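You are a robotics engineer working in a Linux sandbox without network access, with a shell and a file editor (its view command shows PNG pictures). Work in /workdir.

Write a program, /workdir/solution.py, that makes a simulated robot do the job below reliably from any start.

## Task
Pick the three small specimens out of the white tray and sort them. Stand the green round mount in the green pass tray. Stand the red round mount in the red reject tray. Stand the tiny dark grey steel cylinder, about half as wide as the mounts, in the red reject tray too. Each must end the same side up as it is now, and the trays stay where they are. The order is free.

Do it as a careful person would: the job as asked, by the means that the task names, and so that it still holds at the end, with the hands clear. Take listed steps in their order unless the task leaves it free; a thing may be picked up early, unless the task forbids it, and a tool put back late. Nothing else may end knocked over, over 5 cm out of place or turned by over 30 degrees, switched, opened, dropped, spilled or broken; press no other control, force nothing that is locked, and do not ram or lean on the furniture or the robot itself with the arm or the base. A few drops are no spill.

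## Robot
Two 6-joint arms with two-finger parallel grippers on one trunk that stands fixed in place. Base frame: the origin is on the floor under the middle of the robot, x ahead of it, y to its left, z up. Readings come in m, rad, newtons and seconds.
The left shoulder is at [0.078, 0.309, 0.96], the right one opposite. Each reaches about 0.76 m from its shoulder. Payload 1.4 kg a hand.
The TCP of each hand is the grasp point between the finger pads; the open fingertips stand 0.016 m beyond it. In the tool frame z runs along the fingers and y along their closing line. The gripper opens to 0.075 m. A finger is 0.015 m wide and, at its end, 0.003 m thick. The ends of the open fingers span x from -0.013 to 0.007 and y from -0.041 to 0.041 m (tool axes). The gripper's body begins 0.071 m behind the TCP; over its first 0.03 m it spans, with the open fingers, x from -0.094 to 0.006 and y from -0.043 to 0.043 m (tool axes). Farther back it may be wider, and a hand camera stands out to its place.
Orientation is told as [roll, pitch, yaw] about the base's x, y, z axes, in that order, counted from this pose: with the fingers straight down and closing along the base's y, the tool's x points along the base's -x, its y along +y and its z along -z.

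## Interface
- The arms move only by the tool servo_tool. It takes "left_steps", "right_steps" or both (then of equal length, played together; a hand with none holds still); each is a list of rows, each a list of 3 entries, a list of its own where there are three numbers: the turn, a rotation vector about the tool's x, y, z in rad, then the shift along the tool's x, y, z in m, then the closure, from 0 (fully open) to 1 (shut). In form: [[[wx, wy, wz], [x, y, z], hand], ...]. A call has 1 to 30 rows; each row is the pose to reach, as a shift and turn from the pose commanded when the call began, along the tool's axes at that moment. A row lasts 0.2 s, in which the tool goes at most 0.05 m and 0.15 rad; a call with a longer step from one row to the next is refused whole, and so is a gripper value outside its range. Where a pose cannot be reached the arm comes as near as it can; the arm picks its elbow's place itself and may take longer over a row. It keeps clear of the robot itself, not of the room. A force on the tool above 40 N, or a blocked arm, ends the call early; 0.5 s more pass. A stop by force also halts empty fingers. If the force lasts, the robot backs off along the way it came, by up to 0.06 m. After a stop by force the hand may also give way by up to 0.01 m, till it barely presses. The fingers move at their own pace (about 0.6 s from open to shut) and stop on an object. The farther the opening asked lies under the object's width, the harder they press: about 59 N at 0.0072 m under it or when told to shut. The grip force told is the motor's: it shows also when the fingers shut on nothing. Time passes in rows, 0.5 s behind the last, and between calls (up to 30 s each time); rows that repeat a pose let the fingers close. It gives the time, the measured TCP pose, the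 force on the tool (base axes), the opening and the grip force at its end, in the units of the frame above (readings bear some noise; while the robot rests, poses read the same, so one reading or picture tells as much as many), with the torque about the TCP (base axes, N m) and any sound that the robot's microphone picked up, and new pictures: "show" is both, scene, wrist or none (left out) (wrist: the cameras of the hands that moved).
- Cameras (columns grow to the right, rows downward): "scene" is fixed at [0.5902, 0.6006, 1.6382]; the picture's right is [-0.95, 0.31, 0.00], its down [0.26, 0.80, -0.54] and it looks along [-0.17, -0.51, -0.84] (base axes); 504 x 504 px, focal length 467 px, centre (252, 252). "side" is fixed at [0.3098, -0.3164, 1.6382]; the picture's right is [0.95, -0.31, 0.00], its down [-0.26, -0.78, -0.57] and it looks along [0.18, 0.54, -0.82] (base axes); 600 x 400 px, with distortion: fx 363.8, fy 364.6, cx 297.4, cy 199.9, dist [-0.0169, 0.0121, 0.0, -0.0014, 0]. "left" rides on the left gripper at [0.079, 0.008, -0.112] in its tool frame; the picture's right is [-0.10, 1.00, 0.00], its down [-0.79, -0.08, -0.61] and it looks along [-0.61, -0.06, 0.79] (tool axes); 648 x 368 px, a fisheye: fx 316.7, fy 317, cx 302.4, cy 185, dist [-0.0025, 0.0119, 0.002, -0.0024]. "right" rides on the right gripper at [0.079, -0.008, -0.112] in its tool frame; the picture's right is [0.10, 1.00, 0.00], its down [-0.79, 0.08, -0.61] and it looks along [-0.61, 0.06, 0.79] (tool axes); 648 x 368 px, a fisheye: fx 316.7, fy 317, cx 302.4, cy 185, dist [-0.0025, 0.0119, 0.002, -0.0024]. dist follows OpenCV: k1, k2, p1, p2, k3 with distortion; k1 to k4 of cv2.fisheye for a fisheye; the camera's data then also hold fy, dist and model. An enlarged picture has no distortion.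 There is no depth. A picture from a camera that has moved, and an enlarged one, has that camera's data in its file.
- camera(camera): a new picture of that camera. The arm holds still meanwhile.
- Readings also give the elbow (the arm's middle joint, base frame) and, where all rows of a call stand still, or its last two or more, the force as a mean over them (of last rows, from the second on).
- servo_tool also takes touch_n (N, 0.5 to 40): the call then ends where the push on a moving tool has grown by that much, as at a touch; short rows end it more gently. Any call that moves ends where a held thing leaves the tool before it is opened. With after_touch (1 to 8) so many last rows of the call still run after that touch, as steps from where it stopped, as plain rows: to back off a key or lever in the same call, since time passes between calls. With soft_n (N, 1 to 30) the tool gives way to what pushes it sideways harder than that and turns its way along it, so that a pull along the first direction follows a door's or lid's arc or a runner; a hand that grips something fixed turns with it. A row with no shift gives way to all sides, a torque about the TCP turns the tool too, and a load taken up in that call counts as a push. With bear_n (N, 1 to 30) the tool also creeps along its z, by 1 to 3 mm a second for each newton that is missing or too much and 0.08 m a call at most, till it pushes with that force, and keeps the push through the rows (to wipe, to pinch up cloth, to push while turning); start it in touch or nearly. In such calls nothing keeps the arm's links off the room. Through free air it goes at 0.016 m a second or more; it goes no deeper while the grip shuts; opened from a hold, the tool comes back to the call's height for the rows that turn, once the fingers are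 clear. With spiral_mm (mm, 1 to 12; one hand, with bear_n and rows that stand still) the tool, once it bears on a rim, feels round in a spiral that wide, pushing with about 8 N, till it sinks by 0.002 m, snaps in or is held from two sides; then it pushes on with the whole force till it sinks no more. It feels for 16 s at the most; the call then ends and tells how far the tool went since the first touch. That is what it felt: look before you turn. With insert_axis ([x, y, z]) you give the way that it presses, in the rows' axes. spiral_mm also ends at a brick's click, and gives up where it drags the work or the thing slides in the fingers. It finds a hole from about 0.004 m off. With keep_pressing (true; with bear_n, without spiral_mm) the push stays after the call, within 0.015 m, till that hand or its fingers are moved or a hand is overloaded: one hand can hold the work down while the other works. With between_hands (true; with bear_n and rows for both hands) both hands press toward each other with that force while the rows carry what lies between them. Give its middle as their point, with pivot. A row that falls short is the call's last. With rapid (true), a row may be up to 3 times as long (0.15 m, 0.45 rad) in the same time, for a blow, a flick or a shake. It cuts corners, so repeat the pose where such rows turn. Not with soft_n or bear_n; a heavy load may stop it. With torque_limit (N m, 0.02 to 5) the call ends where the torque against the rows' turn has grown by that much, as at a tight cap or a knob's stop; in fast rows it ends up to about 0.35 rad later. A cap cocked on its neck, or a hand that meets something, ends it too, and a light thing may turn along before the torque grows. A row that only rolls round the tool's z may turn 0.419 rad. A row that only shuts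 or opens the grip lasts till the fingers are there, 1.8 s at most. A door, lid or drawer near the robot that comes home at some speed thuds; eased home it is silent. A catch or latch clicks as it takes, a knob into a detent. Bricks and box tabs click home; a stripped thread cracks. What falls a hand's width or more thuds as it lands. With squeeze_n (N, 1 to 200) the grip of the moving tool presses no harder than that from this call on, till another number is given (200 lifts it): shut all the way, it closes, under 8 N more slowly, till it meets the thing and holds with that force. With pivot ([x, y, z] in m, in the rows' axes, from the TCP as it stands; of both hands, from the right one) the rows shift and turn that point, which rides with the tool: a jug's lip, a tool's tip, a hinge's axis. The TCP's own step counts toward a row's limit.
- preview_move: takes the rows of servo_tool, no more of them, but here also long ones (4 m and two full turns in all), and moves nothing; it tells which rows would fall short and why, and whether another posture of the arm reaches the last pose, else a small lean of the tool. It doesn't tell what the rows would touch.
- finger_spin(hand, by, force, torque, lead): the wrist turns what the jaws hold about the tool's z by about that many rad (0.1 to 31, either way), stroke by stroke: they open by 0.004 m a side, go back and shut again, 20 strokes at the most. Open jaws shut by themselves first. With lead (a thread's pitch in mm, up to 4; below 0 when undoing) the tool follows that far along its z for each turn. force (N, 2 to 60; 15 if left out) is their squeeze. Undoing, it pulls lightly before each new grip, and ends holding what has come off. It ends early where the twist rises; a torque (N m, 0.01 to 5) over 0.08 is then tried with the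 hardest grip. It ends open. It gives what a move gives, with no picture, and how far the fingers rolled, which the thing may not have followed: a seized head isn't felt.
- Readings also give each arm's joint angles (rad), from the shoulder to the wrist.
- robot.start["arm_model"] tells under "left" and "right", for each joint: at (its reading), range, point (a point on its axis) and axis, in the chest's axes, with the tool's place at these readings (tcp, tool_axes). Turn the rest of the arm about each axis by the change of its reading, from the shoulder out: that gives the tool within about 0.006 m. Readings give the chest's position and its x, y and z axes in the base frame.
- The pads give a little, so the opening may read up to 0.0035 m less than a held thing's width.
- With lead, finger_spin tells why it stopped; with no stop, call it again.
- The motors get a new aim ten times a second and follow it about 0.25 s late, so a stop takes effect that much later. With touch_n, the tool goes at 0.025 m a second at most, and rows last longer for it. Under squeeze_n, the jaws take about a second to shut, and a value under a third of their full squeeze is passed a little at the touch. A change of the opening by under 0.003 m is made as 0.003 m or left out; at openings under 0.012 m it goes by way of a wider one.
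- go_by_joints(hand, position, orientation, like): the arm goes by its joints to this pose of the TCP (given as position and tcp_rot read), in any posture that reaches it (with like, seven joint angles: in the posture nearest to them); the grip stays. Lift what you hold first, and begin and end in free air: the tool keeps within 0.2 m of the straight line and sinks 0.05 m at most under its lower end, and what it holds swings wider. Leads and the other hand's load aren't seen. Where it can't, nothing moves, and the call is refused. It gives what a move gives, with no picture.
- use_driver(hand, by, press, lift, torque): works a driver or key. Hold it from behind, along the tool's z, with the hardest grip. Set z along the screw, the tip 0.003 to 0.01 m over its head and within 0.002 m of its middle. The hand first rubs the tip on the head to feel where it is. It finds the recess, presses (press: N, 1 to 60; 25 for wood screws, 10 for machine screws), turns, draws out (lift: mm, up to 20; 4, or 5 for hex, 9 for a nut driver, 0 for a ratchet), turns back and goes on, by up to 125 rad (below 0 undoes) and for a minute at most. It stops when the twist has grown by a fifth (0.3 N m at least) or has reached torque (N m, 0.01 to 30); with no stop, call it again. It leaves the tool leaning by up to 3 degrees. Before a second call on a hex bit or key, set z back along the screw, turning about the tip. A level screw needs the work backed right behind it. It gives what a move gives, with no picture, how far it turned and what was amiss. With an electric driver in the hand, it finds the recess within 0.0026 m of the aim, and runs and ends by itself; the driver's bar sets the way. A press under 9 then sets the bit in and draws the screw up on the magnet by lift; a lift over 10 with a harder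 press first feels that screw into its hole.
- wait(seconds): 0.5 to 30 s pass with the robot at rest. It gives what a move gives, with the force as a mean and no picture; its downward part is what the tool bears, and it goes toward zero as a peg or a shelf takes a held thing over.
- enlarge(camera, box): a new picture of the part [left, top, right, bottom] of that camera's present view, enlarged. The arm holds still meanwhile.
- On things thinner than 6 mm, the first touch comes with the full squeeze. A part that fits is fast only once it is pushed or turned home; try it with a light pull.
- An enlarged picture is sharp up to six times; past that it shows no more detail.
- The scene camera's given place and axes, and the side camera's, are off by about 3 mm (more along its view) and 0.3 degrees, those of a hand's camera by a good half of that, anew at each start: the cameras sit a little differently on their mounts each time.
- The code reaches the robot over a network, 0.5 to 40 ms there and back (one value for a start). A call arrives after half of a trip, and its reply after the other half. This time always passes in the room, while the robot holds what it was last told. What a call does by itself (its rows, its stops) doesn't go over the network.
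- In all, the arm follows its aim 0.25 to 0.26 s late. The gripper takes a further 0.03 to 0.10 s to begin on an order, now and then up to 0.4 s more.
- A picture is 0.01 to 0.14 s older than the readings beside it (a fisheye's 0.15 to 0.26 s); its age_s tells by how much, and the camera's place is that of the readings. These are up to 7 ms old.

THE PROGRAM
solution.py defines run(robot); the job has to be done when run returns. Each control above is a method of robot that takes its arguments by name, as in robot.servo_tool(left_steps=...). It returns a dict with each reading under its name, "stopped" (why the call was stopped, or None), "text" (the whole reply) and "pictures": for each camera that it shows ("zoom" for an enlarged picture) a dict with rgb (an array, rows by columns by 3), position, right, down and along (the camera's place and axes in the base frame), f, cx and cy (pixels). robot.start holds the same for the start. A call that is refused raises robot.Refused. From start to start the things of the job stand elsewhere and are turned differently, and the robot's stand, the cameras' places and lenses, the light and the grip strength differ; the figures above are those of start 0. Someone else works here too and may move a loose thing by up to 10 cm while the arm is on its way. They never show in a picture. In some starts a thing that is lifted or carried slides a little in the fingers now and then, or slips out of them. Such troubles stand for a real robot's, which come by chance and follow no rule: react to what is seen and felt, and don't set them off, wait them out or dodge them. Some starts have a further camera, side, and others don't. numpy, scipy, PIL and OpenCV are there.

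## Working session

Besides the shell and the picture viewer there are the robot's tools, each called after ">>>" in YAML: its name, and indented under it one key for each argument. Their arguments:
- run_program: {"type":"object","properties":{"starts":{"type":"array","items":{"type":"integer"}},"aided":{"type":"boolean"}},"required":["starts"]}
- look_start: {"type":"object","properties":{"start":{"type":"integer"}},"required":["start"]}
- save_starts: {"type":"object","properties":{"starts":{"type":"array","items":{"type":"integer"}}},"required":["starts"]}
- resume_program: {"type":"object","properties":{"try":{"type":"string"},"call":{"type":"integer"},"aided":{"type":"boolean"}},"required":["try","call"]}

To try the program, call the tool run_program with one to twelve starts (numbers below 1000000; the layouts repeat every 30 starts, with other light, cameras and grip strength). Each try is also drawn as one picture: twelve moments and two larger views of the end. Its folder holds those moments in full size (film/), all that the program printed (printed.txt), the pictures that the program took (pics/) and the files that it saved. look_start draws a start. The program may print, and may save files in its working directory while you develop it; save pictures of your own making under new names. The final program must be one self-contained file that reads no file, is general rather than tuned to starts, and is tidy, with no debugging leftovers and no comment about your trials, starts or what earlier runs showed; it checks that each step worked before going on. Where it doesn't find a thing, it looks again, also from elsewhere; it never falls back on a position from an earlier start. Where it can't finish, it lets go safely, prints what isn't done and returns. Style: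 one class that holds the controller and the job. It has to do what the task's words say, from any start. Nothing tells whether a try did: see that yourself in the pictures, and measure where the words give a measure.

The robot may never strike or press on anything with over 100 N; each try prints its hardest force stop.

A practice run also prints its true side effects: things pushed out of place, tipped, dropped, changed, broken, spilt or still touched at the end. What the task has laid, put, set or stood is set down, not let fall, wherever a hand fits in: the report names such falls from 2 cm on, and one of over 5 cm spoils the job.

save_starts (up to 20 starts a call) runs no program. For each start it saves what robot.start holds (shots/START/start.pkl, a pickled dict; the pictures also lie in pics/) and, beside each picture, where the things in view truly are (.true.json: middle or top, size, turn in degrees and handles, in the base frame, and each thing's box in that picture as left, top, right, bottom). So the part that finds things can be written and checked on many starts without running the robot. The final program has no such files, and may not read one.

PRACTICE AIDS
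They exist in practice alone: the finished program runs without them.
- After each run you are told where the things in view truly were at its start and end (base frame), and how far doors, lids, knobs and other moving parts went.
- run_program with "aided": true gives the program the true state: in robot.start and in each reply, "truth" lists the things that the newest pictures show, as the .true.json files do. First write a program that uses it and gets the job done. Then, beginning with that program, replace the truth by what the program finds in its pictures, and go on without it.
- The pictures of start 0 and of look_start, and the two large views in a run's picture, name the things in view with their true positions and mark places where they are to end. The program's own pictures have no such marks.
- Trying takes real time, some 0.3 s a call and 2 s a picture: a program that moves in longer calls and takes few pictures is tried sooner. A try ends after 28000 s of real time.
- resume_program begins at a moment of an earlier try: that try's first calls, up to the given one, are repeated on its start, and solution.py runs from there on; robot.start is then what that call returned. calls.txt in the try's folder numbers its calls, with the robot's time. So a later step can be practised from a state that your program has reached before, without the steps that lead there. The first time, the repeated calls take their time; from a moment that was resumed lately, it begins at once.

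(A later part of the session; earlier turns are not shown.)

```bash
cd /workdir/dev; ls; wc -l p*.py hooks.py; cat build.sh; cat p1_head.py p2_geom.py
```

```text
a.png
b.png
build.sh
common.py
explore_base.py
hooks.py
kin.py
mk.py
p1_head.py
p2_geom.py
p3_vis.py
p4_ctl.py
rep.py
replay.py
scene0.png
scene1.png
scene2.png
scene3.png
show.py
t1.py
t10.py
t11.py
t12.py
t13.py
t14.py
t15.py
t16.py
t17.py
t18.py
t19.py
t2.py
t20.py
t21.py
t22.py
t23.py
t24.py
t3.py
t4.py
t5.py
t6.py
t7.py
t8.py
t9.py
vis0.py
x_drop.py
   72 p1_head.py
  145 p2_geom.py
  321 p3_vis.py
  734 p4_ctl.py
   57 hooks.py
 1329 total
#!/bin/bash
cd /workdir/dev
if [ "$1" = final ]; then cat p[0-9]_*.py > ../solution.py; else cat p[0-9]_*.py hooks.py $1 > ../solution.py; fi
python3 -m py_compile ../solution.py; rm -rf ../__pycache__
"""Sort three specimens from the white tray into the pass tray and the reject tray.

The trays stand close in front of tall instruments, so the hands lean forward and keep their
bulk on the robot's side.  The fixed cameras give the overview.  The hand cameras measure how
each hand truly stands to a tray, and steer every grasp and every set-down.
"""
import itertools
from types import SimpleNamespace

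import cv2
import numpy as np
from scipy.ndimage import map_coordinates
from scipy.spatial.transform import Rotation

# The workplace, in m.  A shape is length, width, height and corner radius.
BENCH_Z = 0.80
TRAY_FLOOR = 0.004
TRAY_WALL = 0.004
LABEL_LENGTH = 0.09
CHAMFER = 0.0012
WORK_AREA = ((0.28, -0.70), (0.72, 0.70))
TRAYS = {
    "white tray": ("white", (0.170, 0.120, 0.014, 0.008)),
    "red tray": ("red", (0.140, 0.110, 0.022, 0.008)),
    "green tray": ("green", (0.140, 0.110, 0.022, 0.008)),
}
SPECIMENS = {
    "steel cylinder": ("grey", (0.016, 0.016, 0.010, 0.008), "red tray"),
    "red mount": ("red", (0.030, 0.030, 0.020, 0.015), "red tray"),
    "green mount": ("dark green", (0.030, 0.030, 0.020, 0.015), "green tray"),
}

# The hand, in its tool frame.  The y of a finger counts outward from its pad.
FULL_GAP = 0.075
NIP = np.array([0.006, 0.0, 0.016])  # the fingers' lowest corner when the hand leans
FINGERTIP = np.array([
    (0.0053, 0.0, -0.001), (0.006, 0.0, 0.0147), (0.0047, 0.0, 0.016), (-0.0058, 0.0, 0.016),
    (-0.021, 0.0, -0.001), (0.0053, 0.0058, -0.001), (0.006, 0.0026, 0.0147),
    (0.0047, 0.0026, 0.016), (-0.0058, 0.0026, 0.016), (-0.021, 0.0058, -0.001)])
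FINGER = np.vstack([FINGERTIP, [(0.006, 0.0042, 0.007), (0.006, 0.012, -0.012), (0.006, 0.019, -0.025)],
                    np.linspace((-0.029, 0.008, -0.007), (-0.086, 0.02, -0.063), 8)])
BULK = np.array([(-0.094, 0.05, -0.065), (0.099, 0.03, -0.097), (0.099, 0.0, -0.097), (0.05, 0.05, -0.07)])
WRIST = np.array([-0.044, 0.0, -0.1665])
WRIST_MOTOR = (0.095, 0.033)  # length from the wrist, and radius
WRIST_LINK = 0.074
EASY_STRETCH = 0.470
MOST_STRETCH = 0.512
FULL_STRETCH = 0.532

# How the work is done.  Heights are those of the nip.
LEANS = np.radians([40, 46, 25])
BACK_LEAN = np.radians(-28)
HAND_YAWS = np.radians(sorted(range(-90, 91, 15), key=abs))
BACK_YAWS = np.radians([-150, -135, -120, -105, -90, 90, 105, 120, 135, 150])
TRAY_YAWS = np.radians(np.arange(0, 180, 7.5))
FINGER_ROOMS = (0.007, 0.004)
SQUEEZE_N = 30
PARKING = np.array([0.28, 0.45, 0.96])
LOOK_BACK = 0.095
LOOK_Z = BENCH_Z + 0.085
HOVER_Z = BENCH_Z + 0.044
SECOND_LOOK = 0.012  # above the place of the grasp
CARRY_Z = BENCH_Z + 0.035  # of a carried specimen's foot
LEAST_SAG = 0.010
RELAY_COST = 0.15
TRIES = 6
MOST_STEPS = 50
LEAST_QUALITY = 0.56  # of a specimen's match with a picture
SURE_QUALITY = 0.73

UP = np.array([0.0, 0.0, 1.0])
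TOPS = [UP] + [np.array([np.cos(yaw), np.sin(yaw), 0.0]) for yaw in np.radians(np.arange(0, 180, 15))]


# ---------------------------------------------------------------------------------- geometry

def turn(vector):
    """Rotation matrix of a rotation vector."""
    return cv2.Rodrigues(np.array(vector, float))[0]


def turn_vector(matrix):
    """Rotation vector of a rotation matrix."""
    return Rotation.from_matrix(matrix).as_rotvec()


def tool_axes(roll, pitch, yaw):
    """The tool's axes, as columns, for an orientation as the robot tells it."""
    return Rotation.from_euler("xyz", [roll, pitch, yaw]).as_matrix() @ np.diag([-1.0, 1.0, -1.0])


def footprint(shape, grow=0.0):
    """Points round a rounded rectangle that is grown by a margin."""
    length, width, _, radius = shape
    points = []
    for quarter, signs in enumerate([(1, 1), (-1, 1), (-1, -1), (1, -1)]):
        angles = (np.linspace(0, 1, 9) + quarter) * np.pi / 2
        centre = np.multiply(signs, [length / 2 - radius, width / 2 - radius])
        points.append(centre + (radius + grow) * np.c_[np.cos(angles), np.sin(angles)])
    return np.vstack(points)


def along(path, lengths, shares):
    """Points at the given shares of a path whose pieces have the given lengths."""
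    run = np.r_[0, np.cumsum(lengths)]
    return np.stack([np.interp(shares * run[-1], run, column) for column in path.T], axis=1)


def grid(area, step):
    """Points on the bench that cover an area, given by its two corners."""
    xs, ys = (np.arange(low, high + step / 2, step) for low, high in zip(*area))
    return np.stack(np.meshgrid(xs, ys, [BENCH_Z]), axis=-1).reshape(-1, 3)


def make_thing(name, z):
    """A tray or specimen that stands at a height; its place is still to be found."""
    colour, shape = (TRAYS.get(name) or SPECIMENS[name])[:2]
    return SimpleNamespace(name=name, colour=colour, shape=shape, foot=z * UP, yaw=0.0, top=UP)


def posed(specimen, top):
    """A specimen at rest, whose top side faces up, down or sideways, whichever is nearest to a direction."""
    shape = SPECIMENS[specimen.name][1]
    if abs(top[2]) > 0.7:
        return changed(specimen, top=np.sign(top[2]) * UP, yaw=0.0, shape=shape)
    yaw = np.arctan2(top[1], top[0])
    return changed(specimen, top=turn(yaw * UP)[:, 0], yaw=yaw, shape=(shape[2], shape[0], shape[0], CHAMFER))


def lies(specimen):
    """Whether a specimen rests on its round side."""
    return abs(specimen.top[2]) < 0.7


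def stands_right(specimen):
    """Whether a specimen has the same side up as at the start."""
    return specimen.top[2] > 0.7


def wrongness(top):
    """About how often a specimen has to be handled till its top side is up; a hand can raise the side it faces."""
    return 0.0 if top[2] > 0.7 else 2.5 if top[2] < -0.7 else 1.5 + 0.5 * top[0]


def middle(thing):
    return thing.foot + thing.shape[2] / 2 * UP


def solid(thing):
    """Corner points of a thing's convex hull in the base frame, as far as they show; its edges are rounded."""
    shape = (TRAYS.get(thing.name) or SPECIMENS[thing.name])[1]
    half = shape[2] / 2
    if thing.name in TRAYS:
        layers = [(-half, 0.0035), (0.001 - half, 0.001), (0.0035 - half, 0),
                  (half - 0.0018, 0), (half - 0.0005, 0.0005), (half, 0.0018)]
    else:
        layers = [(half, CHAMFER), (half - CHAMFER, 0), (CHAMFER - half, 0)] + [(-half, CHAMFER)] * int(lies(thing))
    points = np.vstack([np.insert(footprint(shape, -inset), 2, z, axis=1) for z, inset in layers])
    return points @ (turn(np.cross(UP, thing.top) * np.pi / 2) @ turn(thing.yaw * UP)).T + middle(thing)


def in_own_frame(thing, points):
    """Points as told from a thing's foot, along its length, width and height."""
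    return (np.asarray(points) - thing.foot) @ turn(thing.yaw * UP)


def outside(thing, points):
    """Level distance of points from a thing's outline; below zero inside it."""
    length, width, _, radius = thing.shape
    excess = np.abs(in_own_frame(thing, points)[..., :2]) - [length / 2 - radius, width / 2 - radius]
    return np.linalg.norm(np.maximum(excess, 0), axis=-1) + np.minimum(excess.max(axis=-1), 0) - radius


def changed(record, **fields):
    """A copy of a record with some fields replaced."""
    return SimpleNamespace(**{**vars(record), **fields})


def both_sides(outline, gap=0.0):
    """Points of both sides of the hand in the tool frame, from those of one."""
    return [(outline + [0, gap / 2, 0]) * [1, side, 1] for side in (1, -1)]


def arm_frames(chain, angles):
    """TCP, tool axes, and each joint's point and axis, at the given joint angles."""
    rotation, shift = chain.chest_axes, chain.chest
    points, axes = [], []
    for point, axis, change in zip(chain.points, chain.axes, angles - chain.at):
        step = turn(axis * change)
        shift = shift + rotation @ (point - step @ point)
        rotation = rotation @ step
        points.append(rotation @ point + shift)
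        axes.append(rotation @ axis)
    return rotation @ chain.tcp + shift, rotation @ chain.tool, np.array(points), np.array(axes)


def arm_posture(chain, position, axes):
    """Joint angles that bring the tool to a pose, or None."""
    angles = chain.at.copy()
    for _ in range(30):
        tcp, tool, points, joint_axes = arm_frames(chain, angles)
        error = np.r_[position - tcp, 0.2 * turn_vector(axes @ tool.T)]
        if np.linalg.norm(error) < 3e-4:
            return angles
        slopes = np.c_[np.cross(joint_axes, tcp - points), 0.2 * joint_axes].T
        step = np.linalg.solve(slopes.T @ slopes + 1e-4 * np.eye(len(angles)), slopes.T @ error)
        step *= min(1.0, 0.4 / np.abs(step).max())
        angles = np.clip(angles + step, *chain.limits.T)
    return None


def arm_stretch(shoulder, position, axes):
    """Distance from the shoulder to the forearm's end when the tool has a pose."""
    wrist = position + axes @ WRIST - shoulder
    across = np.array([-wrist[1], wrist[0], 0]) / np.hypot(*wrist[:2])
    back = across * (across @ axes[:, 2]) - axes[:, 2]
    return np.linalg.norm(wrist + WRIST_LINK * back / np.linalg.norm(back))
```

```bash
cd /workdir/dev; cat p3_vis.py
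```

```text
# ------------------------------------------------------------------------------------ vision

def make_view(picture):
    """A picture with its camera's data, in the form that the functions below take."""
    return SimpleNamespace(
        rgb=picture["rgb"].astype(np.float32),
        eye=np.array(picture["position"], float),
        axes=np.stack([picture[key] for key in ("right", "down", "along")], axis=1),
        focal=np.array([picture["f"], picture.get("fy", picture["f"])]),
        centre=np.array([picture["cx"], picture["cy"]]) - 0.5,
        model=picture.get("model"),
        dist=picture.get("dist"))


def project(view, points):
    """Pixel (column, row) of each point; NaN where the lens cannot see it."""
    local = (np.asarray(points) - view.eye) @ view.axes
    across = np.linalg.norm(local[..., :2], axis=-1, keepdims=True) + 1e-12
    angle = np.arctan2(across, local[..., 2:])
    angle = np.where(angle < (1.0 if view.model == "radial" else 1.4), angle, np.nan)
    if view.model == "fisheye":
        radius = angle * np.polyval([*view.dist[::-1], 1.0], angle ** 2)
        flat = local[..., :2] / across * radius
    else:
        flat = local[..., :2] / across * np.tan(angle)
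    if view.model == "radial":
        k1, k2, p1, p2, k3 = view.dist
        r2 = np.sum(flat ** 2, axis=-1, keepdims=True)
        gain = np.polyval([k3, k2, k1, 1.0], r2) + 2 * flat @ np.array([[p2], [p1]])
        flat = flat * gain + r2 * [p2, p1]
    return view.centre + view.focal * flat


def sample(image, pixels):
    """Values of a one-channel image at pixels; NaN outside the image."""
    pixels = np.nan_to_num(pixels, nan=-9.0)
    return map_coordinates(image, [pixels[..., 1], pixels[..., 0]], order=1, cval=np.nan)


def likeness(view, colour):
    """How much each pixel looks like a colour; a clear edge is a step of one or more."""
    red, green, blue = np.moveaxis(cv2.GaussianBlur(view.rgb, (0, 0), 0.7), -1, 0)
    total = red + green + blue + 30
    if colour == "red":
        return np.clip((red - np.maximum(green, blue)) / total / 0.15, 0, 2.0)
    if colour == "green":
        return np.clip((green - np.maximum(red, blue)) / total / 0.08, 0, 3.0)
    if colour == "dark green":
        return np.clip((2 * green - red - blue) / total / 0.08, 0, 3.0)
    low = np.minimum(np.minimum(red, green), blue)
    high = np.maximum(np.maximum(red, green), blue)
    if colour == "white":
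        return np.log(low + 15) / 0.5
    return -np.log(high + 15) / 0.3 - np.clip((high - low) / total - 0.08, 0, 0.15) / 0.03


def layers_of(view, colour):
    """A picture's three channels, on a scale that does not depend on the light, and its likeness to a colour."""
    return [*np.moveaxis(np.log(cv2.GaussianBlur(view.rgb, (0, 0), 0.7) + 15), -1, 0), likeness(view, colour)]


def read_layers(layers, pixels):
    """Colours and likeness at pixels."""
    values = np.stack([sample(layer, pixels) for layer in layers], axis=-1)
    return values[..., :3], values[..., 3]


def blanked(view, corners):
    """A view with a convex solid taken out."""
    rgb = view.rgb.copy()
    cv2.fillConvexPoly(rgb, cv2.convexHull(np.int32(np.nan_to_num(project(view, corners)))), (np.nan,) * 3)
    return changed(view, rgb=rgb)


def frame_box(view, points):
    """The square part of a view that holds some points, as left, top, right, bottom."""
    pixels = project(view, points)
    low, high = np.nanmin(pixels, axis=0), np.nanmax(pixels, axis=0)
    size = np.array(view.rgb.shape[1::-1])
    width = int(min((high - low).max() + 4, size.min()))
    corner = np.clip((low + high - width) / 2, 0, size - width).astype(int)
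    return [*corner.tolist(), *(corner + width).tolist()]


def search(view, like, thing, area, yaws):
    """The pose within an area at which a thing's outline stands out best, and its score.

    The picture is laid onto the planes of the thing's foot and top.  Where both show the thing
    lies its footprint, whatever the angle of view.
    """
    width, height = thing.shape[1:3]
    step = max(width / 36, 0.001)
    band = max(width / 24, 0.002)
    pad = int((np.hypot(*thing.shape[:2]) / 2 + band) / step) + 1
    low, high = np.array(area)
    counts = ((high - low) / step).astype(int) + 1
    xs, ys = (low[i] + step * np.arange(-pad, counts[i] + pad) for i in range(2))
    plane = np.stack(np.meshgrid(xs, ys, [thing.foot[2]], indexing="ij"), axis=-1)[:, :, 0]
    plan = np.minimum(*(sample(like, project(view, plane + z * UP)) for z in (0, height)))

    rings = [np.vstack([path, path[:1]]) for path in (footprint(thing.shape, grow) for grow in (-band, band))]
    lengths = np.linalg.norm(np.diff(rings[1], axis=0), axis=1)
    rings = [along(path, lengths, np.arange(32) / 32) for path in rings]
    best = (-np.inf, None)
    for yaw in yaws:
        inner, outer = (np.rint(path @ turn(yaw * UP)[:2, :2].T / step).astype(int) + pad for path in rings)
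        score = np.zeros(counts, np.float32)
        for (i, j), (k, m) in zip(inner, outer):
            contrast = (plan[i:i + counts[0], j:j + counts[1]] - plan[k:k + counts[0], m:m + counts[1]])
            score += np.nan_to_num(np.clip(contrast, -0.5, 1.0))
        cell = np.unravel_index(score.argmax(), score.shape)
        if score[cell] / len(inner) > best[0]:
            foot = np.r_[low + step * np.array(cell), thing.foot[2]]
            best = (score[cell] / len(inner), changed(thing, foot=foot, yaw=yaw))
    return best


def ring(specimen, degrees, share, level):
    """Points round a specimen's axis, at a share of its radius; level runs from -1 to 1 between its faces."""
    diameter, _, thickness, _ = SPECIMENS[specimen.name][1]
    angles = np.radians(degrees)
    return np.c_[share * diameter * np.cos(angles), share * diameter * np.sin(angles),
                 np.full(len(angles), level * thickness)] / 2


def facing_frames(view, specimen, middles):
    """A specimen's axes, as rows, at each of some places: toward the eye, across, and out of the face in view."""
    toward = view.eye - middles
    axis = np.copysign(1, toward @ specimen.top)[:, None] * specimen.top
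    across = np.cross(axis, toward)
    across /= np.linalg.norm(across, axis=1, keepdims=True)
    return np.stack([np.cross(across, axis), across, axis], axis=1)


def specimen_scores(view, layers, specimen, feet, in_sight):
    """How well a view shows a specimen that rests at each of some places, and how well a mark on its face."""
    middles = feet + specimen.shape[2] / 2 * UP
    frames = facing_frames(view, specimen, middles)
    edge = 1 - CHAMFER / SPECIMENS[specimen.name][1][2]

    def read(points):
        return read_layers(layers, project(view, middles[:, None] + points @ frames))

    outline = np.vstack([ring(specimen, range(120, 241, 30), 1, edge), ring(specimen, range(-60, 61, 30), 1, -edge),
                         *(ring(specimen, [-90, 90], 1, level) for level in (-0.6, 0, 0.6))])
    (core, core_like), (inner, _), (outer, _), (around, _) = (read(scale * outline) for scale in (0.84, 0.94, 1.06, 1.16))
    edges = np.tanh(np.linalg.norm(core - around, axis=-1) / 0.5) + np.tanh(np.linalg.norm(inner - outer, axis=-1) / 0.3)
    flank, flank_like = read(np.vstack([ring(specimen, [-50, 0, 50], 1, level) for level in (0.2, 0.5)]))
    face, face_like = read(np.vstack([ring(specimen, range(0, 360, 40), share, 1) for share in (0.15, 0.4)]))
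    if specimen.colour == "grey":
        own = (around.max(axis=-1) - core.max(axis=-1)) / 0.4
        own[:, :5] = 2 - np.ptp(core[:, :5], axis=-1) / 0.3
        mark = (face.min(axis=-1).mean(axis=1) - flank.max(axis=-1).mean(axis=1)) / 0.5
    else:
        own = np.minimum(core_like, flank_like.mean(axis=1, keepdims=True))
        mark = 2 - 2 * np.quantile(face_like, 0.25, axis=1) / np.maximum(flank_like.mean(axis=1), 0.1)
    seen = in_sight(middles[:, None] + outline @ frames)
    body = np.sum(seen * np.nan_to_num(edges / 2 * np.clip(own, 0, 1)), axis=1) / np.maximum(seen.sum(axis=1), 11)
    return body, np.nan_to_num(np.clip(mark, 0, 1))


def metal_side(view, layers, specimen):
    """Which way a specimen's bare metal face looks; a mount's other face is lettered, the cylinder's is dark."""
    frame = facing_frames(view, specimen, middle(specimen)[None])[0]
    points = np.vstack([ring(specimen, range(0, 360, 20), share, 1) for share in (0.1, 0.2, 0.3, 0.4)])
    lightness = np.min(layers[:3], axis=0)
    low, high = np.quantile(sample(lightness, project(view, middle(specimen) + points @ frame)), [0.15, 0.85])
    bare = low > np.nanquantile(lightness, 0.98) - 1.05 if specimen.colour == "grey" else high - low < 0.45
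    return frame[2] if bare else -frame[2]


def silhouette(view, corners, count):
    """Points spread over the silhouette of a convex solid, their pixels and outward normals."""
    rays = corners - view.eye
    rays /= np.linalg.norm(rays, axis=1, keepdims=True)
    ahead = rays.mean(axis=0)
    across = np.linalg.svd(ahead[None])[2][1:]
    flat = 1000 * (rays @ across.T) / (rays @ ahead)[:, None]
    order = cv2.convexHull(flat.astype(np.float32), returnPoints=False)[:, 0]
    order = np.r_[order, order[0]]
    lengths = np.linalg.norm(np.diff(rays[order], axis=0), axis=1)
    shares = (np.arange(count) + 0.5) / count
    points = along(corners[order], lengths, shares)
    pixels = project(view, points)
    tangents = project(view, along(corners[order], lengths, shares + 1e-3)) - pixels
    normals = tangents[:, ::-1] * [1, -1] / (np.linalg.norm(tangents, axis=1, keepdims=True) + 1e-12)
    facing = np.nansum((pixels - project(view, corners.mean(axis=0))) * normals)
    return points, pixels, normals * np.sign(facing)


def find_edges(view, like, pixels, normals, reach, sharp):
    """Offset of the nearby edge along each normal; NaN where there is none.

    The edge is where the likeness falls most, or, if sharp, where the colour changes most.
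    """
    offsets = np.arange(-reach - 1.5, reach + 1.75, 0.5)
    lines = pixels[:, None] + offsets[:, None] * normals[:, None]
    profile = sample(like, lines)
    fall = profile[:, :-6] - profile[:, 6:]
    slope = profile[:, 2:-4] - profile[:, 4:-2] + 0.2 * fall
    if sharp:
        smooth = cv2.GaussianBlur(view.rgb, (0, 0), 0.7)
        colours = np.stack([sample(smooth[..., channel], lines) for channel in range(3)], axis=-1)
        slope = np.linalg.norm(colours[:, 2:-4] - colours[:, 4:-2], axis=-1)
    slope = np.nan_to_num(np.where(fall > 0.1, slope, 0))
    rows = np.arange(len(pixels))
    peak = np.clip(slope.argmax(axis=1), 1, slope.shape[1] - 2)
    before, top, after = (slope[rows, peak + shift] for shift in (-1, 0, 1))
    between = np.clip(0.5 * (before - after) / np.minimum(before - 2 * top + after, -1e-9), -1, 1)
    return np.where(fall[rows, peak] > 0.25, offsets[peak + 3] + 0.5 * between, np.nan)


def fit(view, like, solids, pivot, spread, reach, usable):
    """Move convex solids as one body until their silhouettes lie on the picture's edges.

    spread holds the expected size of the turn about the pivot and of the shift (six numbers),
    reach the farthest edge to look for, in pixels, and usable tells which points count.  Returns
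    the turn, the shift and the share of the silhouette that the picture confirms.
    """
    def moved(state, points):
        return (points - pivot) @ turn(state[:3]).T + pivot + state[3:]

    state = np.zeros(6)
    stiffness = np.asarray(spread, float) ** -2
    for radius in [*np.geomspace(max(reach, 3), 3, 8), 2.5, 2.5, 2]:
        parts = [silhouette(view, moved(state, corners), 120) for corners in solids]
        points, pixels, normals = (np.vstack(column) for column in zip(*parts))
        points = (points - pivot - state[3:]) @ turn(state[:3]) + pivot
        chosen = usable(points)
        points, pixels, normals = points[chosen], pixels[chosen], normals[chosen]
        if len(points) < 12:
            return np.eye(3), np.zeros(3), 0.0
        offsets = find_edges(view, like, pixels, normals, radius, sharp=radius < 3)
        found = np.isfinite(offsets)
        if found.sum() < 12:
            return np.eye(3), np.zeros(3), 0.0
        points, normals = points[found], normals[found]
        edges = pixels[found] + offsets[found, None] * normals

        def misses(trial):
            return np.nan_to_num(np.sum((project(view, moved(trial, points)) - edges) * normals, axis=1))

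        for _ in range(3):
            miss = misses(state)
            slopes = np.stack([(misses(state + step) - miss) / 1e-6 for step in 1e-6 * np.eye(6)], axis=1)
            # An edge inside the silhouette may be that of something in front; it counts for less.
            weights = 0.25 / (1 + (np.where(miss > 0, 4, 2) * miss / radius) ** 2)
            state -= np.linalg.solve(slopes.T @ (weights[:, None] * slopes) + np.diag(stiffness),
                                     slopes.T @ (weights * miss) + stiffness * state)
    return turn(state[:3]), state[3:], np.sum(np.abs(misses(state)) < max(1.5, 0.0004 / pixel_size(view, pivot))) / len(found)


def sharpen(view, layers, specimen, usable, spread):
    """Shift a specimen to where its outline follows a picture's edges best; returns that share and the specimen.

    spread is the doubt of the height at which it stands.
    """
    ahead = (specimen.foot - view.eye) / np.linalg.norm(specimen.foot - view.eye)
    frame = np.vstack([np.linalg.svd(ahead[None])[2][1:], 4 * ahead])
    steps = np.array(list(itertools.product(range(-4, 5), range(-4, 5), range(-6, 7)))) @ frame
    ticks, height = np.arange(-20, 21), specimen.foot[2]
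    for size in max(specimen.shape) * np.array([0.04, 0.012]):
        tick = max(0.5 * size / pixel_size(view, specimen.foot), 0.4)
        points, pixels, normals = silhouette(view, solid(specimen), 48)
        colours, like = read_layers(layers, pixels[:, None] + tick * ticks[:, None] * normals[:, None])
        strength = np.linalg.norm(colours[:, 4:] - colours[:, :-4], axis=-1) + 0.4 * np.clip(like[:, :-4] - like[:, 4:], -1, 1)
        strength = np.nan_to_num(strength) * usable(points)[:, None]
        strength /= np.maximum(strength.max(axis=1, keepdims=True), 0.2)
        offsets = np.sum((project(view, points + size * steps[:, None]) - pixels) * normals, axis=-1) / tick
        shares = sum(np.interp(offset, ticks[2:-2], line, 0, 0) for offset, line in zip(np.nan_to_num(offsets.T), strength))
        shares = shares / max(usable(points).sum(), 32) - 0.015 * ((specimen.foot[2] + size * steps[:, 2] - height) / spread) ** 2
        specimen = changed(specimen, foot=specimen.foot + size * steps[shares.argmax()])
    return shares.max(), specimen


def pixel_size(view, point):
    """Metres that a pixel covers at a point."""
    return np.linalg.norm(point - view.eye) / view.focal[0]


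def settle(view, tray):
    """A tray that is roughly found, fitted to a picture."""
    rotation, shift, _ = fit(view, likeness(view, tray.colour), [solid(tray)], tray.foot,
                             [1e-4, 1e-4, 0.3, 0.05, 0.05, 0.003], 0.008 / pixel_size(view, tray.foot), off_label(tray))
    return changed(tray, foot=tray.foot + shift, yaw=tray.yaw + turn_vector(rotation)[2])


def off_label(tray):
    """The test for points of a tray's outline that no label can cover."""
    def usable(points):
        local = in_own_frame(tray, points)
        return (np.abs(local[:, 0]) > LABEL_LENGTH / 2) | (local[:, 2] > tray.shape[2] / 2)
    return usable


def level_by_tray(view, tray, pivot, doubt):
    """Find a tray in front of a hand whose tilt about a pivot is in doubt by some angle.

    Returns the share of the outline that is confirmed, the turn of the view that makes the tray
    level, and the tray as the turned view shows it.
    """
    like = likeness(view, tray.colour)
    area = (pivot[:2] - [0.06, 0.2], pivot[:2] + [0.26, 0.2])
    tilts = np.linspace(-doubt, doubt, 5 if doubt > 0.06 else 3)
    guesses = []
    for roll, pitch, rise in itertools.product(tilts, tilts, (-doubt / 8, 0, doubt / 8)):
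        tilt = turn([roll, pitch, 0])
        tilted = changed(view, eye=pivot + tilt @ (view.eye - pivot), axes=tilt @ view.axes)
        score, guess = search(tilted, like, changed(tray, foot=(BENCH_Z + rise) * UP), area, TRAY_YAWS)
        guesses.append((score, guess, tilt, tilted))
    fits = []
    for _, guess, tilt, tilted in sorted(guesses, key=lambda entry: -entry[0])[:6]:
        rotation, shift, share = fit(tilted, like, [solid(guess)], pivot, [doubt, doubt, 0.2, 0.03, 0.03, doubt / 6],
                                     20, off_label(guess))
        level = Rotation.align_vectors([UP], [rotation @ UP])[0].as_matrix()
        foot = pivot + level @ (rotation @ (guess.foot - pivot) + shift)
        if abs(foot[2] - BENCH_Z) < 0.3 * doubt and np.linalg.norm(turn_vector(level @ tilt)) < 2.2 * doubt:
            fits.append((share, level @ tilt, changed(tray, foot=foot, yaw=guess.yaw + turn_vector(level @ rotation)[2])))
    return max(fits, key=lambda entry: entry[0], default=(0.0, None, None))
```

```bash
cd /workdir/dev; sed -n 1,350p p4_ctl.py
```

```text
# ----------------------------------------------------------------------------------- the job

class SpecimenSorter:
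    """Finds the trays and specimens, and carries each specimen to its tray.

    Poses in this class are true ones.  Each hand keeps the turn and the shift (hand.twist,
    hand.offset) that lead from its readings to its true pose.  A step that does not work out
    raises RuntimeError; the hands are then freed, and the specimen is looked for anew.
    """

    def __init__(self, robot):
        self.robot = robot
        self.reading = robot.start
        self.fixed_cameras = [name for name in ("scene", "side") if name in robot.start["pictures"]]
        self.hands = [self.make_hand(side) for side in ("left", "right")]
        self.things = {}
        self.last_seen = {}
        self.metal_up = {}
        self.upset = set()  # specimens that may have tipped over
        self.lane_x = np.inf
        self.back_x = np.inf

    def make_hand(self, side):
        model = self.reading["arm_model"][side]
        live = [i for i, axis in enumerate(model["axis"]) if np.any(axis)]
        at, limits, points, axes = (np.array(model[key], float)[live] for key in ("at", "range", "point", "axis"))
        chain = SimpleNamespace(
            at=at, limits=limits, points=points, axes=axes / np.linalg.norm(axes, axis=1, keepdims=True),
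            tcp=np.array(model["tcp"]), tool=np.array(model["tool_axes"]).T,
            chest=np.array(self.reading["chest position"]), chest_axes=np.array(self.reading["chest axes"]).T)
        hand = SimpleNamespace(
            side=side, chain=chain, shoulder=chain.chest + chain.chest_axes @ np.r_[points[0, :2], points[1, 2]],
            motor_side=-np.sign(axes[4] @ chain.tool[:, 0]),
            camera=self.in_tool_frame(make_view(self.reading["pictures"][side]), side), camera_shift=None,
            twist=np.eye(3), offset=np.zeros(3), measured=False,
            gap=FULL_GAP, sag=LEAST_SAG, parked=False, load=None, grip=None)
        hand.aim, hand.aim_axes = self.read_pose(hand)
        return hand

    def other(self, hand):
        return self.hands[hand is self.hands[0]]

    # ---- moving

    def read_pose(self, hand):
        """TCP and tool axes as the robot reads them."""
        return np.array(self.reading[hand.side + "_position"]), tool_axes(*self.reading[hand.side + "_tcp_rot"])

    def true_pose(self, hand):
        """Nip and tool axes as they truly are."""
        position, axes = self.read_pose(hand)
        axes = hand.twist @ axes
        return position + hand.offset + axes @ NIP, axes

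    @staticmethod
    def as_read(hand, nip, axes):
        """What the robot reads when a hand truly has this nip and these axes."""
        return nip - axes @ NIP - hand.offset, hand.twist.T @ axes

    def miss(self, hand, nip):
        """The way from where the nip is to where it should be."""
        return nip - self.true_pose(hand)[0]

    def lead(self, hand):
        """How far the command lies below the hand."""
        return self.read_pose(hand)[0][2] - hand.aim[2]

    def send(self, hand, shift, axes=None, speed=0.05, pause=1, **options):
        """Shift a hand's command straight and smoothly, and turn it to axes of the readings' frame."""
        axes = hand.aim_axes if axes is None else axes
        if shift.any() and arm_stretch(hand.shoulder, hand.aim + shift, axes) > FULL_STRETCH:
            raise RuntimeError(f"the {hand.side} arm is too short")
        spin = turn_vector(axes @ hand.aim_axes.T)
        rows = int(np.ceil(max(np.linalg.norm(shift) / (0.2 * speed), np.linalg.norm(spin) / 0.08, 1)))
        shares = np.arange(1, rows + 1) / rows
        shares = np.r_[shares - 0.5 * np.sin(2 * np.pi * shares) / (2 * np.pi), np.ones(pause)]
        closure = float(np.clip(1 - hand.gap / FULL_GAP, 0, 1))
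        reached = 0.0
        for part in np.array_split(shares, len(shares) // 30 + 1):
            steps = [[(hand.aim_axes.T @ spin * share).tolist(), (hand.aim_axes.T @ shift * share).tolist(), closure]
                     for share in part - reached]
            self.reading = self.robot.servo_tool(**{hand.side + "_steps": steps}, **options)
            if self.reading["stopped"]:
                hand.aim, hand.aim_axes = self.read_pose(hand)
                raise RuntimeError(f"the {hand.side} hand was stopped ({self.reading['stopped']})")
            hand.aim = hand.aim + shift * (part[-1] - reached)
            hand.aim_axes = turn(spin * (part[-1] - reached)) @ hand.aim_axes
            reached = part[-1]
            if hand.load and not self.holds(hand):
                raise RuntimeError(f"the {hand.load.name} has left the fingers")

    def move(self, hand, nip, axes, tolerance):
        """Go straight to a pose, aiming high by the arm's sag, and make up for what is left."""
        position, read_axes = self.as_read(hand, nip, axes)
        if arm_posture(hand.chain, position, read_axes) is None:
            raise RuntimeError(f"the {hand.side} hand cannot reach {np.round(nip, 3)}")
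        hand.parked = False
        self.send(hand, position + hand.sag * UP - hand.aim, read_axes, 0.08 if hand.load else 0.15)
        for _ in range(2):
            miss = self.miss(hand, nip)
            miss[2] = max(miss[2], 0) + min(miss[2] + 0.008, 0)
            if np.linalg.norm(miss) > tolerance:
                self.send(hand, 0.8 * miss)

    def rise(self, hand, z):
        """Go straight up to a height, note how far the arm sags under its command, and end a backward lean."""
        for _ in range(4):
            lacking = z - self.true_pose(hand)[0][2]
            if lacking > 0.003:
                self.send(hand, lacking * UP)
                hand.sag = max(-self.lead(hand), LEAST_SAG)
        nip, axes = self.true_pose(hand)
        if axes[2, 0] > 0.25:
            self.move(hand, nip, tool_axes(0, -LEANS.max(), 0), 0.01)

    def lower(self, hand, nip, beyond=0.0):
        """Come down onto a place, or beyond it, in ever shorter steps; an empty hand steers on the way.

        Returns whether something stopped the hand; it then rests there without pressing.
        """
        free_lead = np.inf
        for _ in range(20):
            step = self.miss(hand, nip)
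            height = -step[2]
            if height + beyond < 0.001:
                break
            step[:2] *= 0 if hand.load or height < 0.004 else 0.8
            step[2] = -min(max(0.6 * height, 0.003), height + beyond)
            self.send(hand, step, speed=0.04)
            follows = height + self.miss(hand, nip)[2] > -0.5 * step[2]
            free_lead = self.lead(hand) if follows else min(free_lead, self.lead(hand))
            pressed = self.lead(hand) - max(free_lead, 0)
            if pressed > (np.clip(0.002 + height, 0.002, 0.012) if hand.load else 0.012):
                self.send(hand, pressed * UP)
                return True
        return False

    def travel(self, hand, nip, axes, tolerance=0.005):
        """Go to a pose along the lane of the trays, with the other hand out of the way."""
        self.park(self.other(hand))
        self.rise(hand, min(nip[2], HOVER_Z))
        start, start_axes = self.true_pose(hand)
        if abs(start[1] - nip[1]) > 0.06:
            for end, end_axes in ((start, start_axes), (nip, axes)):
                if end[0] > self.lane_x + 0.01:
                    self.move(hand, np.array([self.lane_x, end[1], max(end[2], nip[2])]), end_axes, 0.012)
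        self.move(hand, nip, axes, tolerance)

    def park(self, hand):
        """Take a hand back to its own side."""
        if hand.parked:
            return
        self.rise(hand, HOVER_Z)
        nip = self.true_pose(hand)[0]
        if nip[2] < LOOK_Z - 0.01:
            self.send(hand, np.array([-LOOK_BACK / 2, 0, LOOK_Z - nip[2]]), speed=0.15)
        self.move(hand, PARKING * [1, np.sign(hand.shoulder[1]), 1], tool_axes(0, -LEANS[0], 0), 0.03)
        hand.parked = True

    def set_gap(self, hand, gap):
        """Open or shut the fingers, and give them time."""
        if gap != hand.gap:
            hand.gap = gap
            self.send(hand, np.zeros(3), pause=5 if gap == 0 else 3, squeeze_n=SQUEEZE_N)

    # ---- seeing

    def picture(self, camera, box=None):
        """A new view from a camera, or an enlarged one of a box in it."""
        if box is None:
            return make_view(self.robot.camera(camera=camera)["pictures"][camera])
        return make_view(self.robot.enlarge(camera=camera, box=box)["pictures"]["zoom"])

    def fixed_picture(self, camera, area):
        """A fixed camera's view, enlarged about an area of the bench."""
        corners = np.array(list(itertools.product(*zip(*area), (BENCH_Z, BENCH_Z + 0.03))))
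        return self.picture(camera, frame_box(make_view(self.robot.start["pictures"][camera]), corners))

    def in_tool_frame(self, view, side):
        """A hand camera's view with its place told in the tool frame."""
        axes = tool_axes(*self.reading[side + "_tcp_rot"])
        return changed(view, eye=axes.T @ (view.eye - self.reading[side + "_position"]), axes=axes.T @ view.axes)

    def in_base_frame(self, hand, view):
        """A view told in the tool frame, put at its true place."""
        nip, axes = self.true_pose(hand)
        shift = np.zeros(3) if hand.camera_shift is None else hand.camera_shift
        return changed(view, eye=nip + axes @ (view.eye + shift - NIP), axes=axes @ view.axes)

    def hand_picture(self, hand, points=None):
        """A view from a hand, told in the tool frame; enlarged about points of that frame, if given."""
        box = None if points is None else frame_box(hand.camera, points)
        return self.in_tool_frame(self.picture(hand.side, box), hand.side)

    def check_camera(self, hand):
        """Measure on the fingertips how the hand's camera sits off its nominal place."""
        self.set_gap(hand, 0.06)
        tips = both_sides(FINGERTIP, self.reading[hand.side + "_finger_gap"])
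        view = self.hand_picture(hand, np.vstack(tips) * [1, 1.3, 1.5])
        _, shift, share = fit(view, likeness(view, "grey"), tips, np.zeros(3), [1e-5] * 3 + [0.003] * 3,
                              0.005 / pixel_size(view, NIP), lambda points: points[:, 2] > 0.001)
        if share > 0.6 and np.linalg.norm(shift) < 0.01:
            hand.camera_shift = -shift

    def register(self, hand, picture, name):
        """Find a tray in a hand's picture, and learn from it how the hand truly stands.

        The tray lies level on the bench, which gives the hand's tilt and height.  If it is about
        where it was, it gives the rest of the hand's pose too; otherwise it has been moved.
        """
        pivot = self.read_pose(hand)[0] + hand.offset
        doubt = np.radians(3 if hand.measured else 6)
        view = self.in_base_frame(hand, picture)
        if hand.load:
            view = blanked(view, self.true_pose(hand)[0] + 1.3 * (solid(hand.load) - hand.load.foot - hand.grip.lift * UP))
        share, level, tray = level_by_tray(view, make_thing(name, BENCH_Z), pivot, doubt)
        if share < 0.45:
            return False
        known = self.things.get(name, tray)
        swing = turn(((known.yaw - tray.yaw + np.pi / 2) % np.pi - np.pi / 2) * UP)
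        shift = known.foot - pivot - swing @ (tray.foot - pivot)
        if np.linalg.norm(turn_vector(swing)) > 2.3 * doubt or np.linalg.norm(shift[:2]) > 0.45 * doubt:
            known, swing, shift = tray, np.eye(3), np.zeros(3)
        shift[2] = BENCH_Z - tray.foot[2]
        self.things[name] = changed(known, foot=np.r_[known.foot[:2], BENCH_Z])
        hand.twist, hand.offset, hand.measured = swing @ level @ hand.twist, hand.offset + shift, True
        return True

    def trays(self):
        return [self.things[name] for name in TRAYS if name in self.things]

    def tray_under(self, point):
        """The tray that a point is over, or None."""
        return next((tray for tray in self.trays() if outside(tray, point) < 0), None)

    def ground(self, points):
        """The places of points on what lies under them."""
        points = np.array(points, float)
        points[..., 2] = BENCH_Z + TRAY_FLOOR * np.any([outside(tray, points) < 0 for tray in self.trays()], axis=0)
        return points

    def in_sight(self, eye, points, name, rise=0.0):
        """Which points of a specimen no wall or other specimen hides, if all stands higher by rise."""
        rays = eye - points
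        seen = np.ones(points.shape[:-1], bool)
        for thing in self.things.values():
            to_top = np.maximum(thing.foot[2] + thing.shape[2] + rise + 0.001 - points[..., 2], 0) / rays[..., 2]
            if thing.name in TRAYS:
                at_rim = outside(thing, points + rays * to_top[..., None])
                seen &= (to_top == 0) | np.where(outside(thing, points) < 0, at_rim < -TRAY_WALL, at_rim > 0)
            elif thing.name != name:
                to_axis = np.sum((thing.foot - points)[..., :2] * rays[..., :2], axis=-1) / np.sum(rays[..., :2] ** 2, axis=-1)
                seen &= outside(thing, points + rays * np.clip(to_axis, 0, to_top)[..., None]) > 0
        return seen

    def spot(self, view, name, area, tops=(UP,), rises=(0.0,)):
        """A specimen in an area of a view, or None; tops are the poses, rises the heights to allow for."""
        specimen = make_thing(name, BENCH_Z)
        layers = layers_of(view, specimen.colour)
        step = specimen.shape[0] / 12
        feet = self.ground(grid(area, step))
        free = (feet[:, 0] < self.back_x + 0.015) | (feet[:, 2] > BENCH_Z)
        for thing in self.things.values():
            if thing.name in SPECIMENS and thing.name != name and specimen.colour == "grey":
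                free &= outside(thing, feet) > 0.003
        if not free.any():
            return None
        mark_weight = 0.4 * np.allclose(tops, UP)

        def best(guess, feet, rise):
            body, mark = specimen_scores(view, layers, guess, feet + rise * UP,
                                         lambda points: self.in_sight(view.eye, points, name, rise))
            scores = body * (1 - mark_weight + mark_weight * mark)
            return scores.max(), feet[scores.argmax()], rise

        fits = []
        for guess in (posed(specimen, top) for top in tops):
            _, foot, rise = max((best(guess, feet[free], rise) for rise in rises), key=lambda entry: entry[0])
            score, foot, rise = best(guess, self.ground(grid((foot[:2] - step, foot[:2] + step), step / 3)), rise)
            starts = [foot + rise * UP]
            if name in self.things and outside(self.things[name], foot) < 0:
                starts.append(self.things[name].foot)
            for start in starts:
                share, fitted = sharpen(view, layers, changed(guess, foot=start),
                                        lambda points: self.in_sight(view.eye, points, name), max(0.0015, *rises))
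                fits.append(changed(fitted, quality=(score + share) / 2))
        specimen = max(fits, key=lambda each: each.quality)
        return changed(specimen, metal=metal_side(view, layers, specimen)) if specimen.quality > LEAST_QUALITY else None

    def note(self, specimen):
        """Remember where a specimen rests."""
        self.things[specimen.name] = self.last_seen[specimen.name] = changed(specimen, foot=self.ground(specimen.foot))

    def take_stock(self, view, area, names):
        """Look for those of some specimens that surely stand, in an area of a view; returns the names of those seen."""
        seen = []
        for name in sorted(names, key=lambda name: SPECIMENS[name][0] == "grey"):
            specimen = name not in self.upset and self.spot(view, name, area)
            if specimen:
                self.note(specimen)
                seen.append(name)
        return seen

    def can_see(self, hand, nip, axes, specimen):
        """Whether a hand's camera has a clear view of a specimen from a pose."""
        return self.in_sight(nip + axes @ (hand.camera.eye - NIP), middle(specimen)[None], specimen.name)[0]

    def close_look(self, hand, name):
        """A specimen under the hand as an enlarged picture shows it, or None; and the way of the look."""
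        known = self.things[name]
        nip, axes = self.true_pose(hand)
        region = known.foot + np.array(list(itertools.product((-0.03, 0.03), (-0.035, 0.035), (0, 0.02))))
        view = self.in_base_frame(hand, self.hand_picture(hand, (region - nip) @ axes + NIP))
        tops = [np.sign(top @ known.top) * top for top in TOPS if abs(top @ known.top) > 0.9]
        specimen = self.spot(view, name, (known.foot[:2] - 0.02, known.foot[:2] + 0.02), tops, np.linspace(-0.009, 0.009, 7))
        return specimen, (known.foot - view.eye) / np.linalg.norm(known.foot - view.eye)

    def measure(self, hand, name, range_trust=1.0):
        """Correct a specimen's place, and the hand's height, by a close look."""
        specimen, ray = self.close_look(hand, name)
        known = self.things.pop(name)
        if specimen is None:
            raise RuntimeError(f"the {name} is not where it was")
        specimen.foot = specimen.foot - (1 - range_trust) * ray * (ray @ (specimen.foot - known.foot))
        self.note(specimen)
        self.metal_up.setdefault(name, specimen.metal @ specimen.top > 0)
        hand.offset = hand.offset + self.things[name].foot - specimen.foot

    def lookout(self, hand, point):
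        """The nip and axes from which a hand looks at a point of the bench, or None."""
        for yaw in HAND_YAWS[np.abs(HAND_YAWS) < 1.0]:
            nip = np.r_[point[:2], LOOK_Z] - LOOK_BACK * turn(yaw * UP)[:, 0]
            axes = tool_axes(0, -LEANS[0], yaw)
            if np.isfinite(self.strain(hand, nip, axes)) and self.can_work(hand, nip, axes, self.back_x):
                return nip, axes
        return None

    def look_at(self, hand, tray, y):
        """Look at a tray from in front of it, as near to some y as need be; returns the view."""
        places = [tray.foot, np.r_[tray.foot[0], np.clip(y, tray.foot[1] - 0.08, tray.foot[1] + 0.08)]]
        pose = self.lookout(hand, places[0]) or self.lookout(hand, places[1])
        if pose is None:
            raise RuntimeError(f"the {hand.side} hand cannot look at the {tray.name}")
        self.travel(hand, *pose, 0.015)
        if hand.camera_shift is None:
            self.check_camera(hand)
        picture = self.hand_picture(hand)
        if not self.register(hand, picture, tray.name):
```

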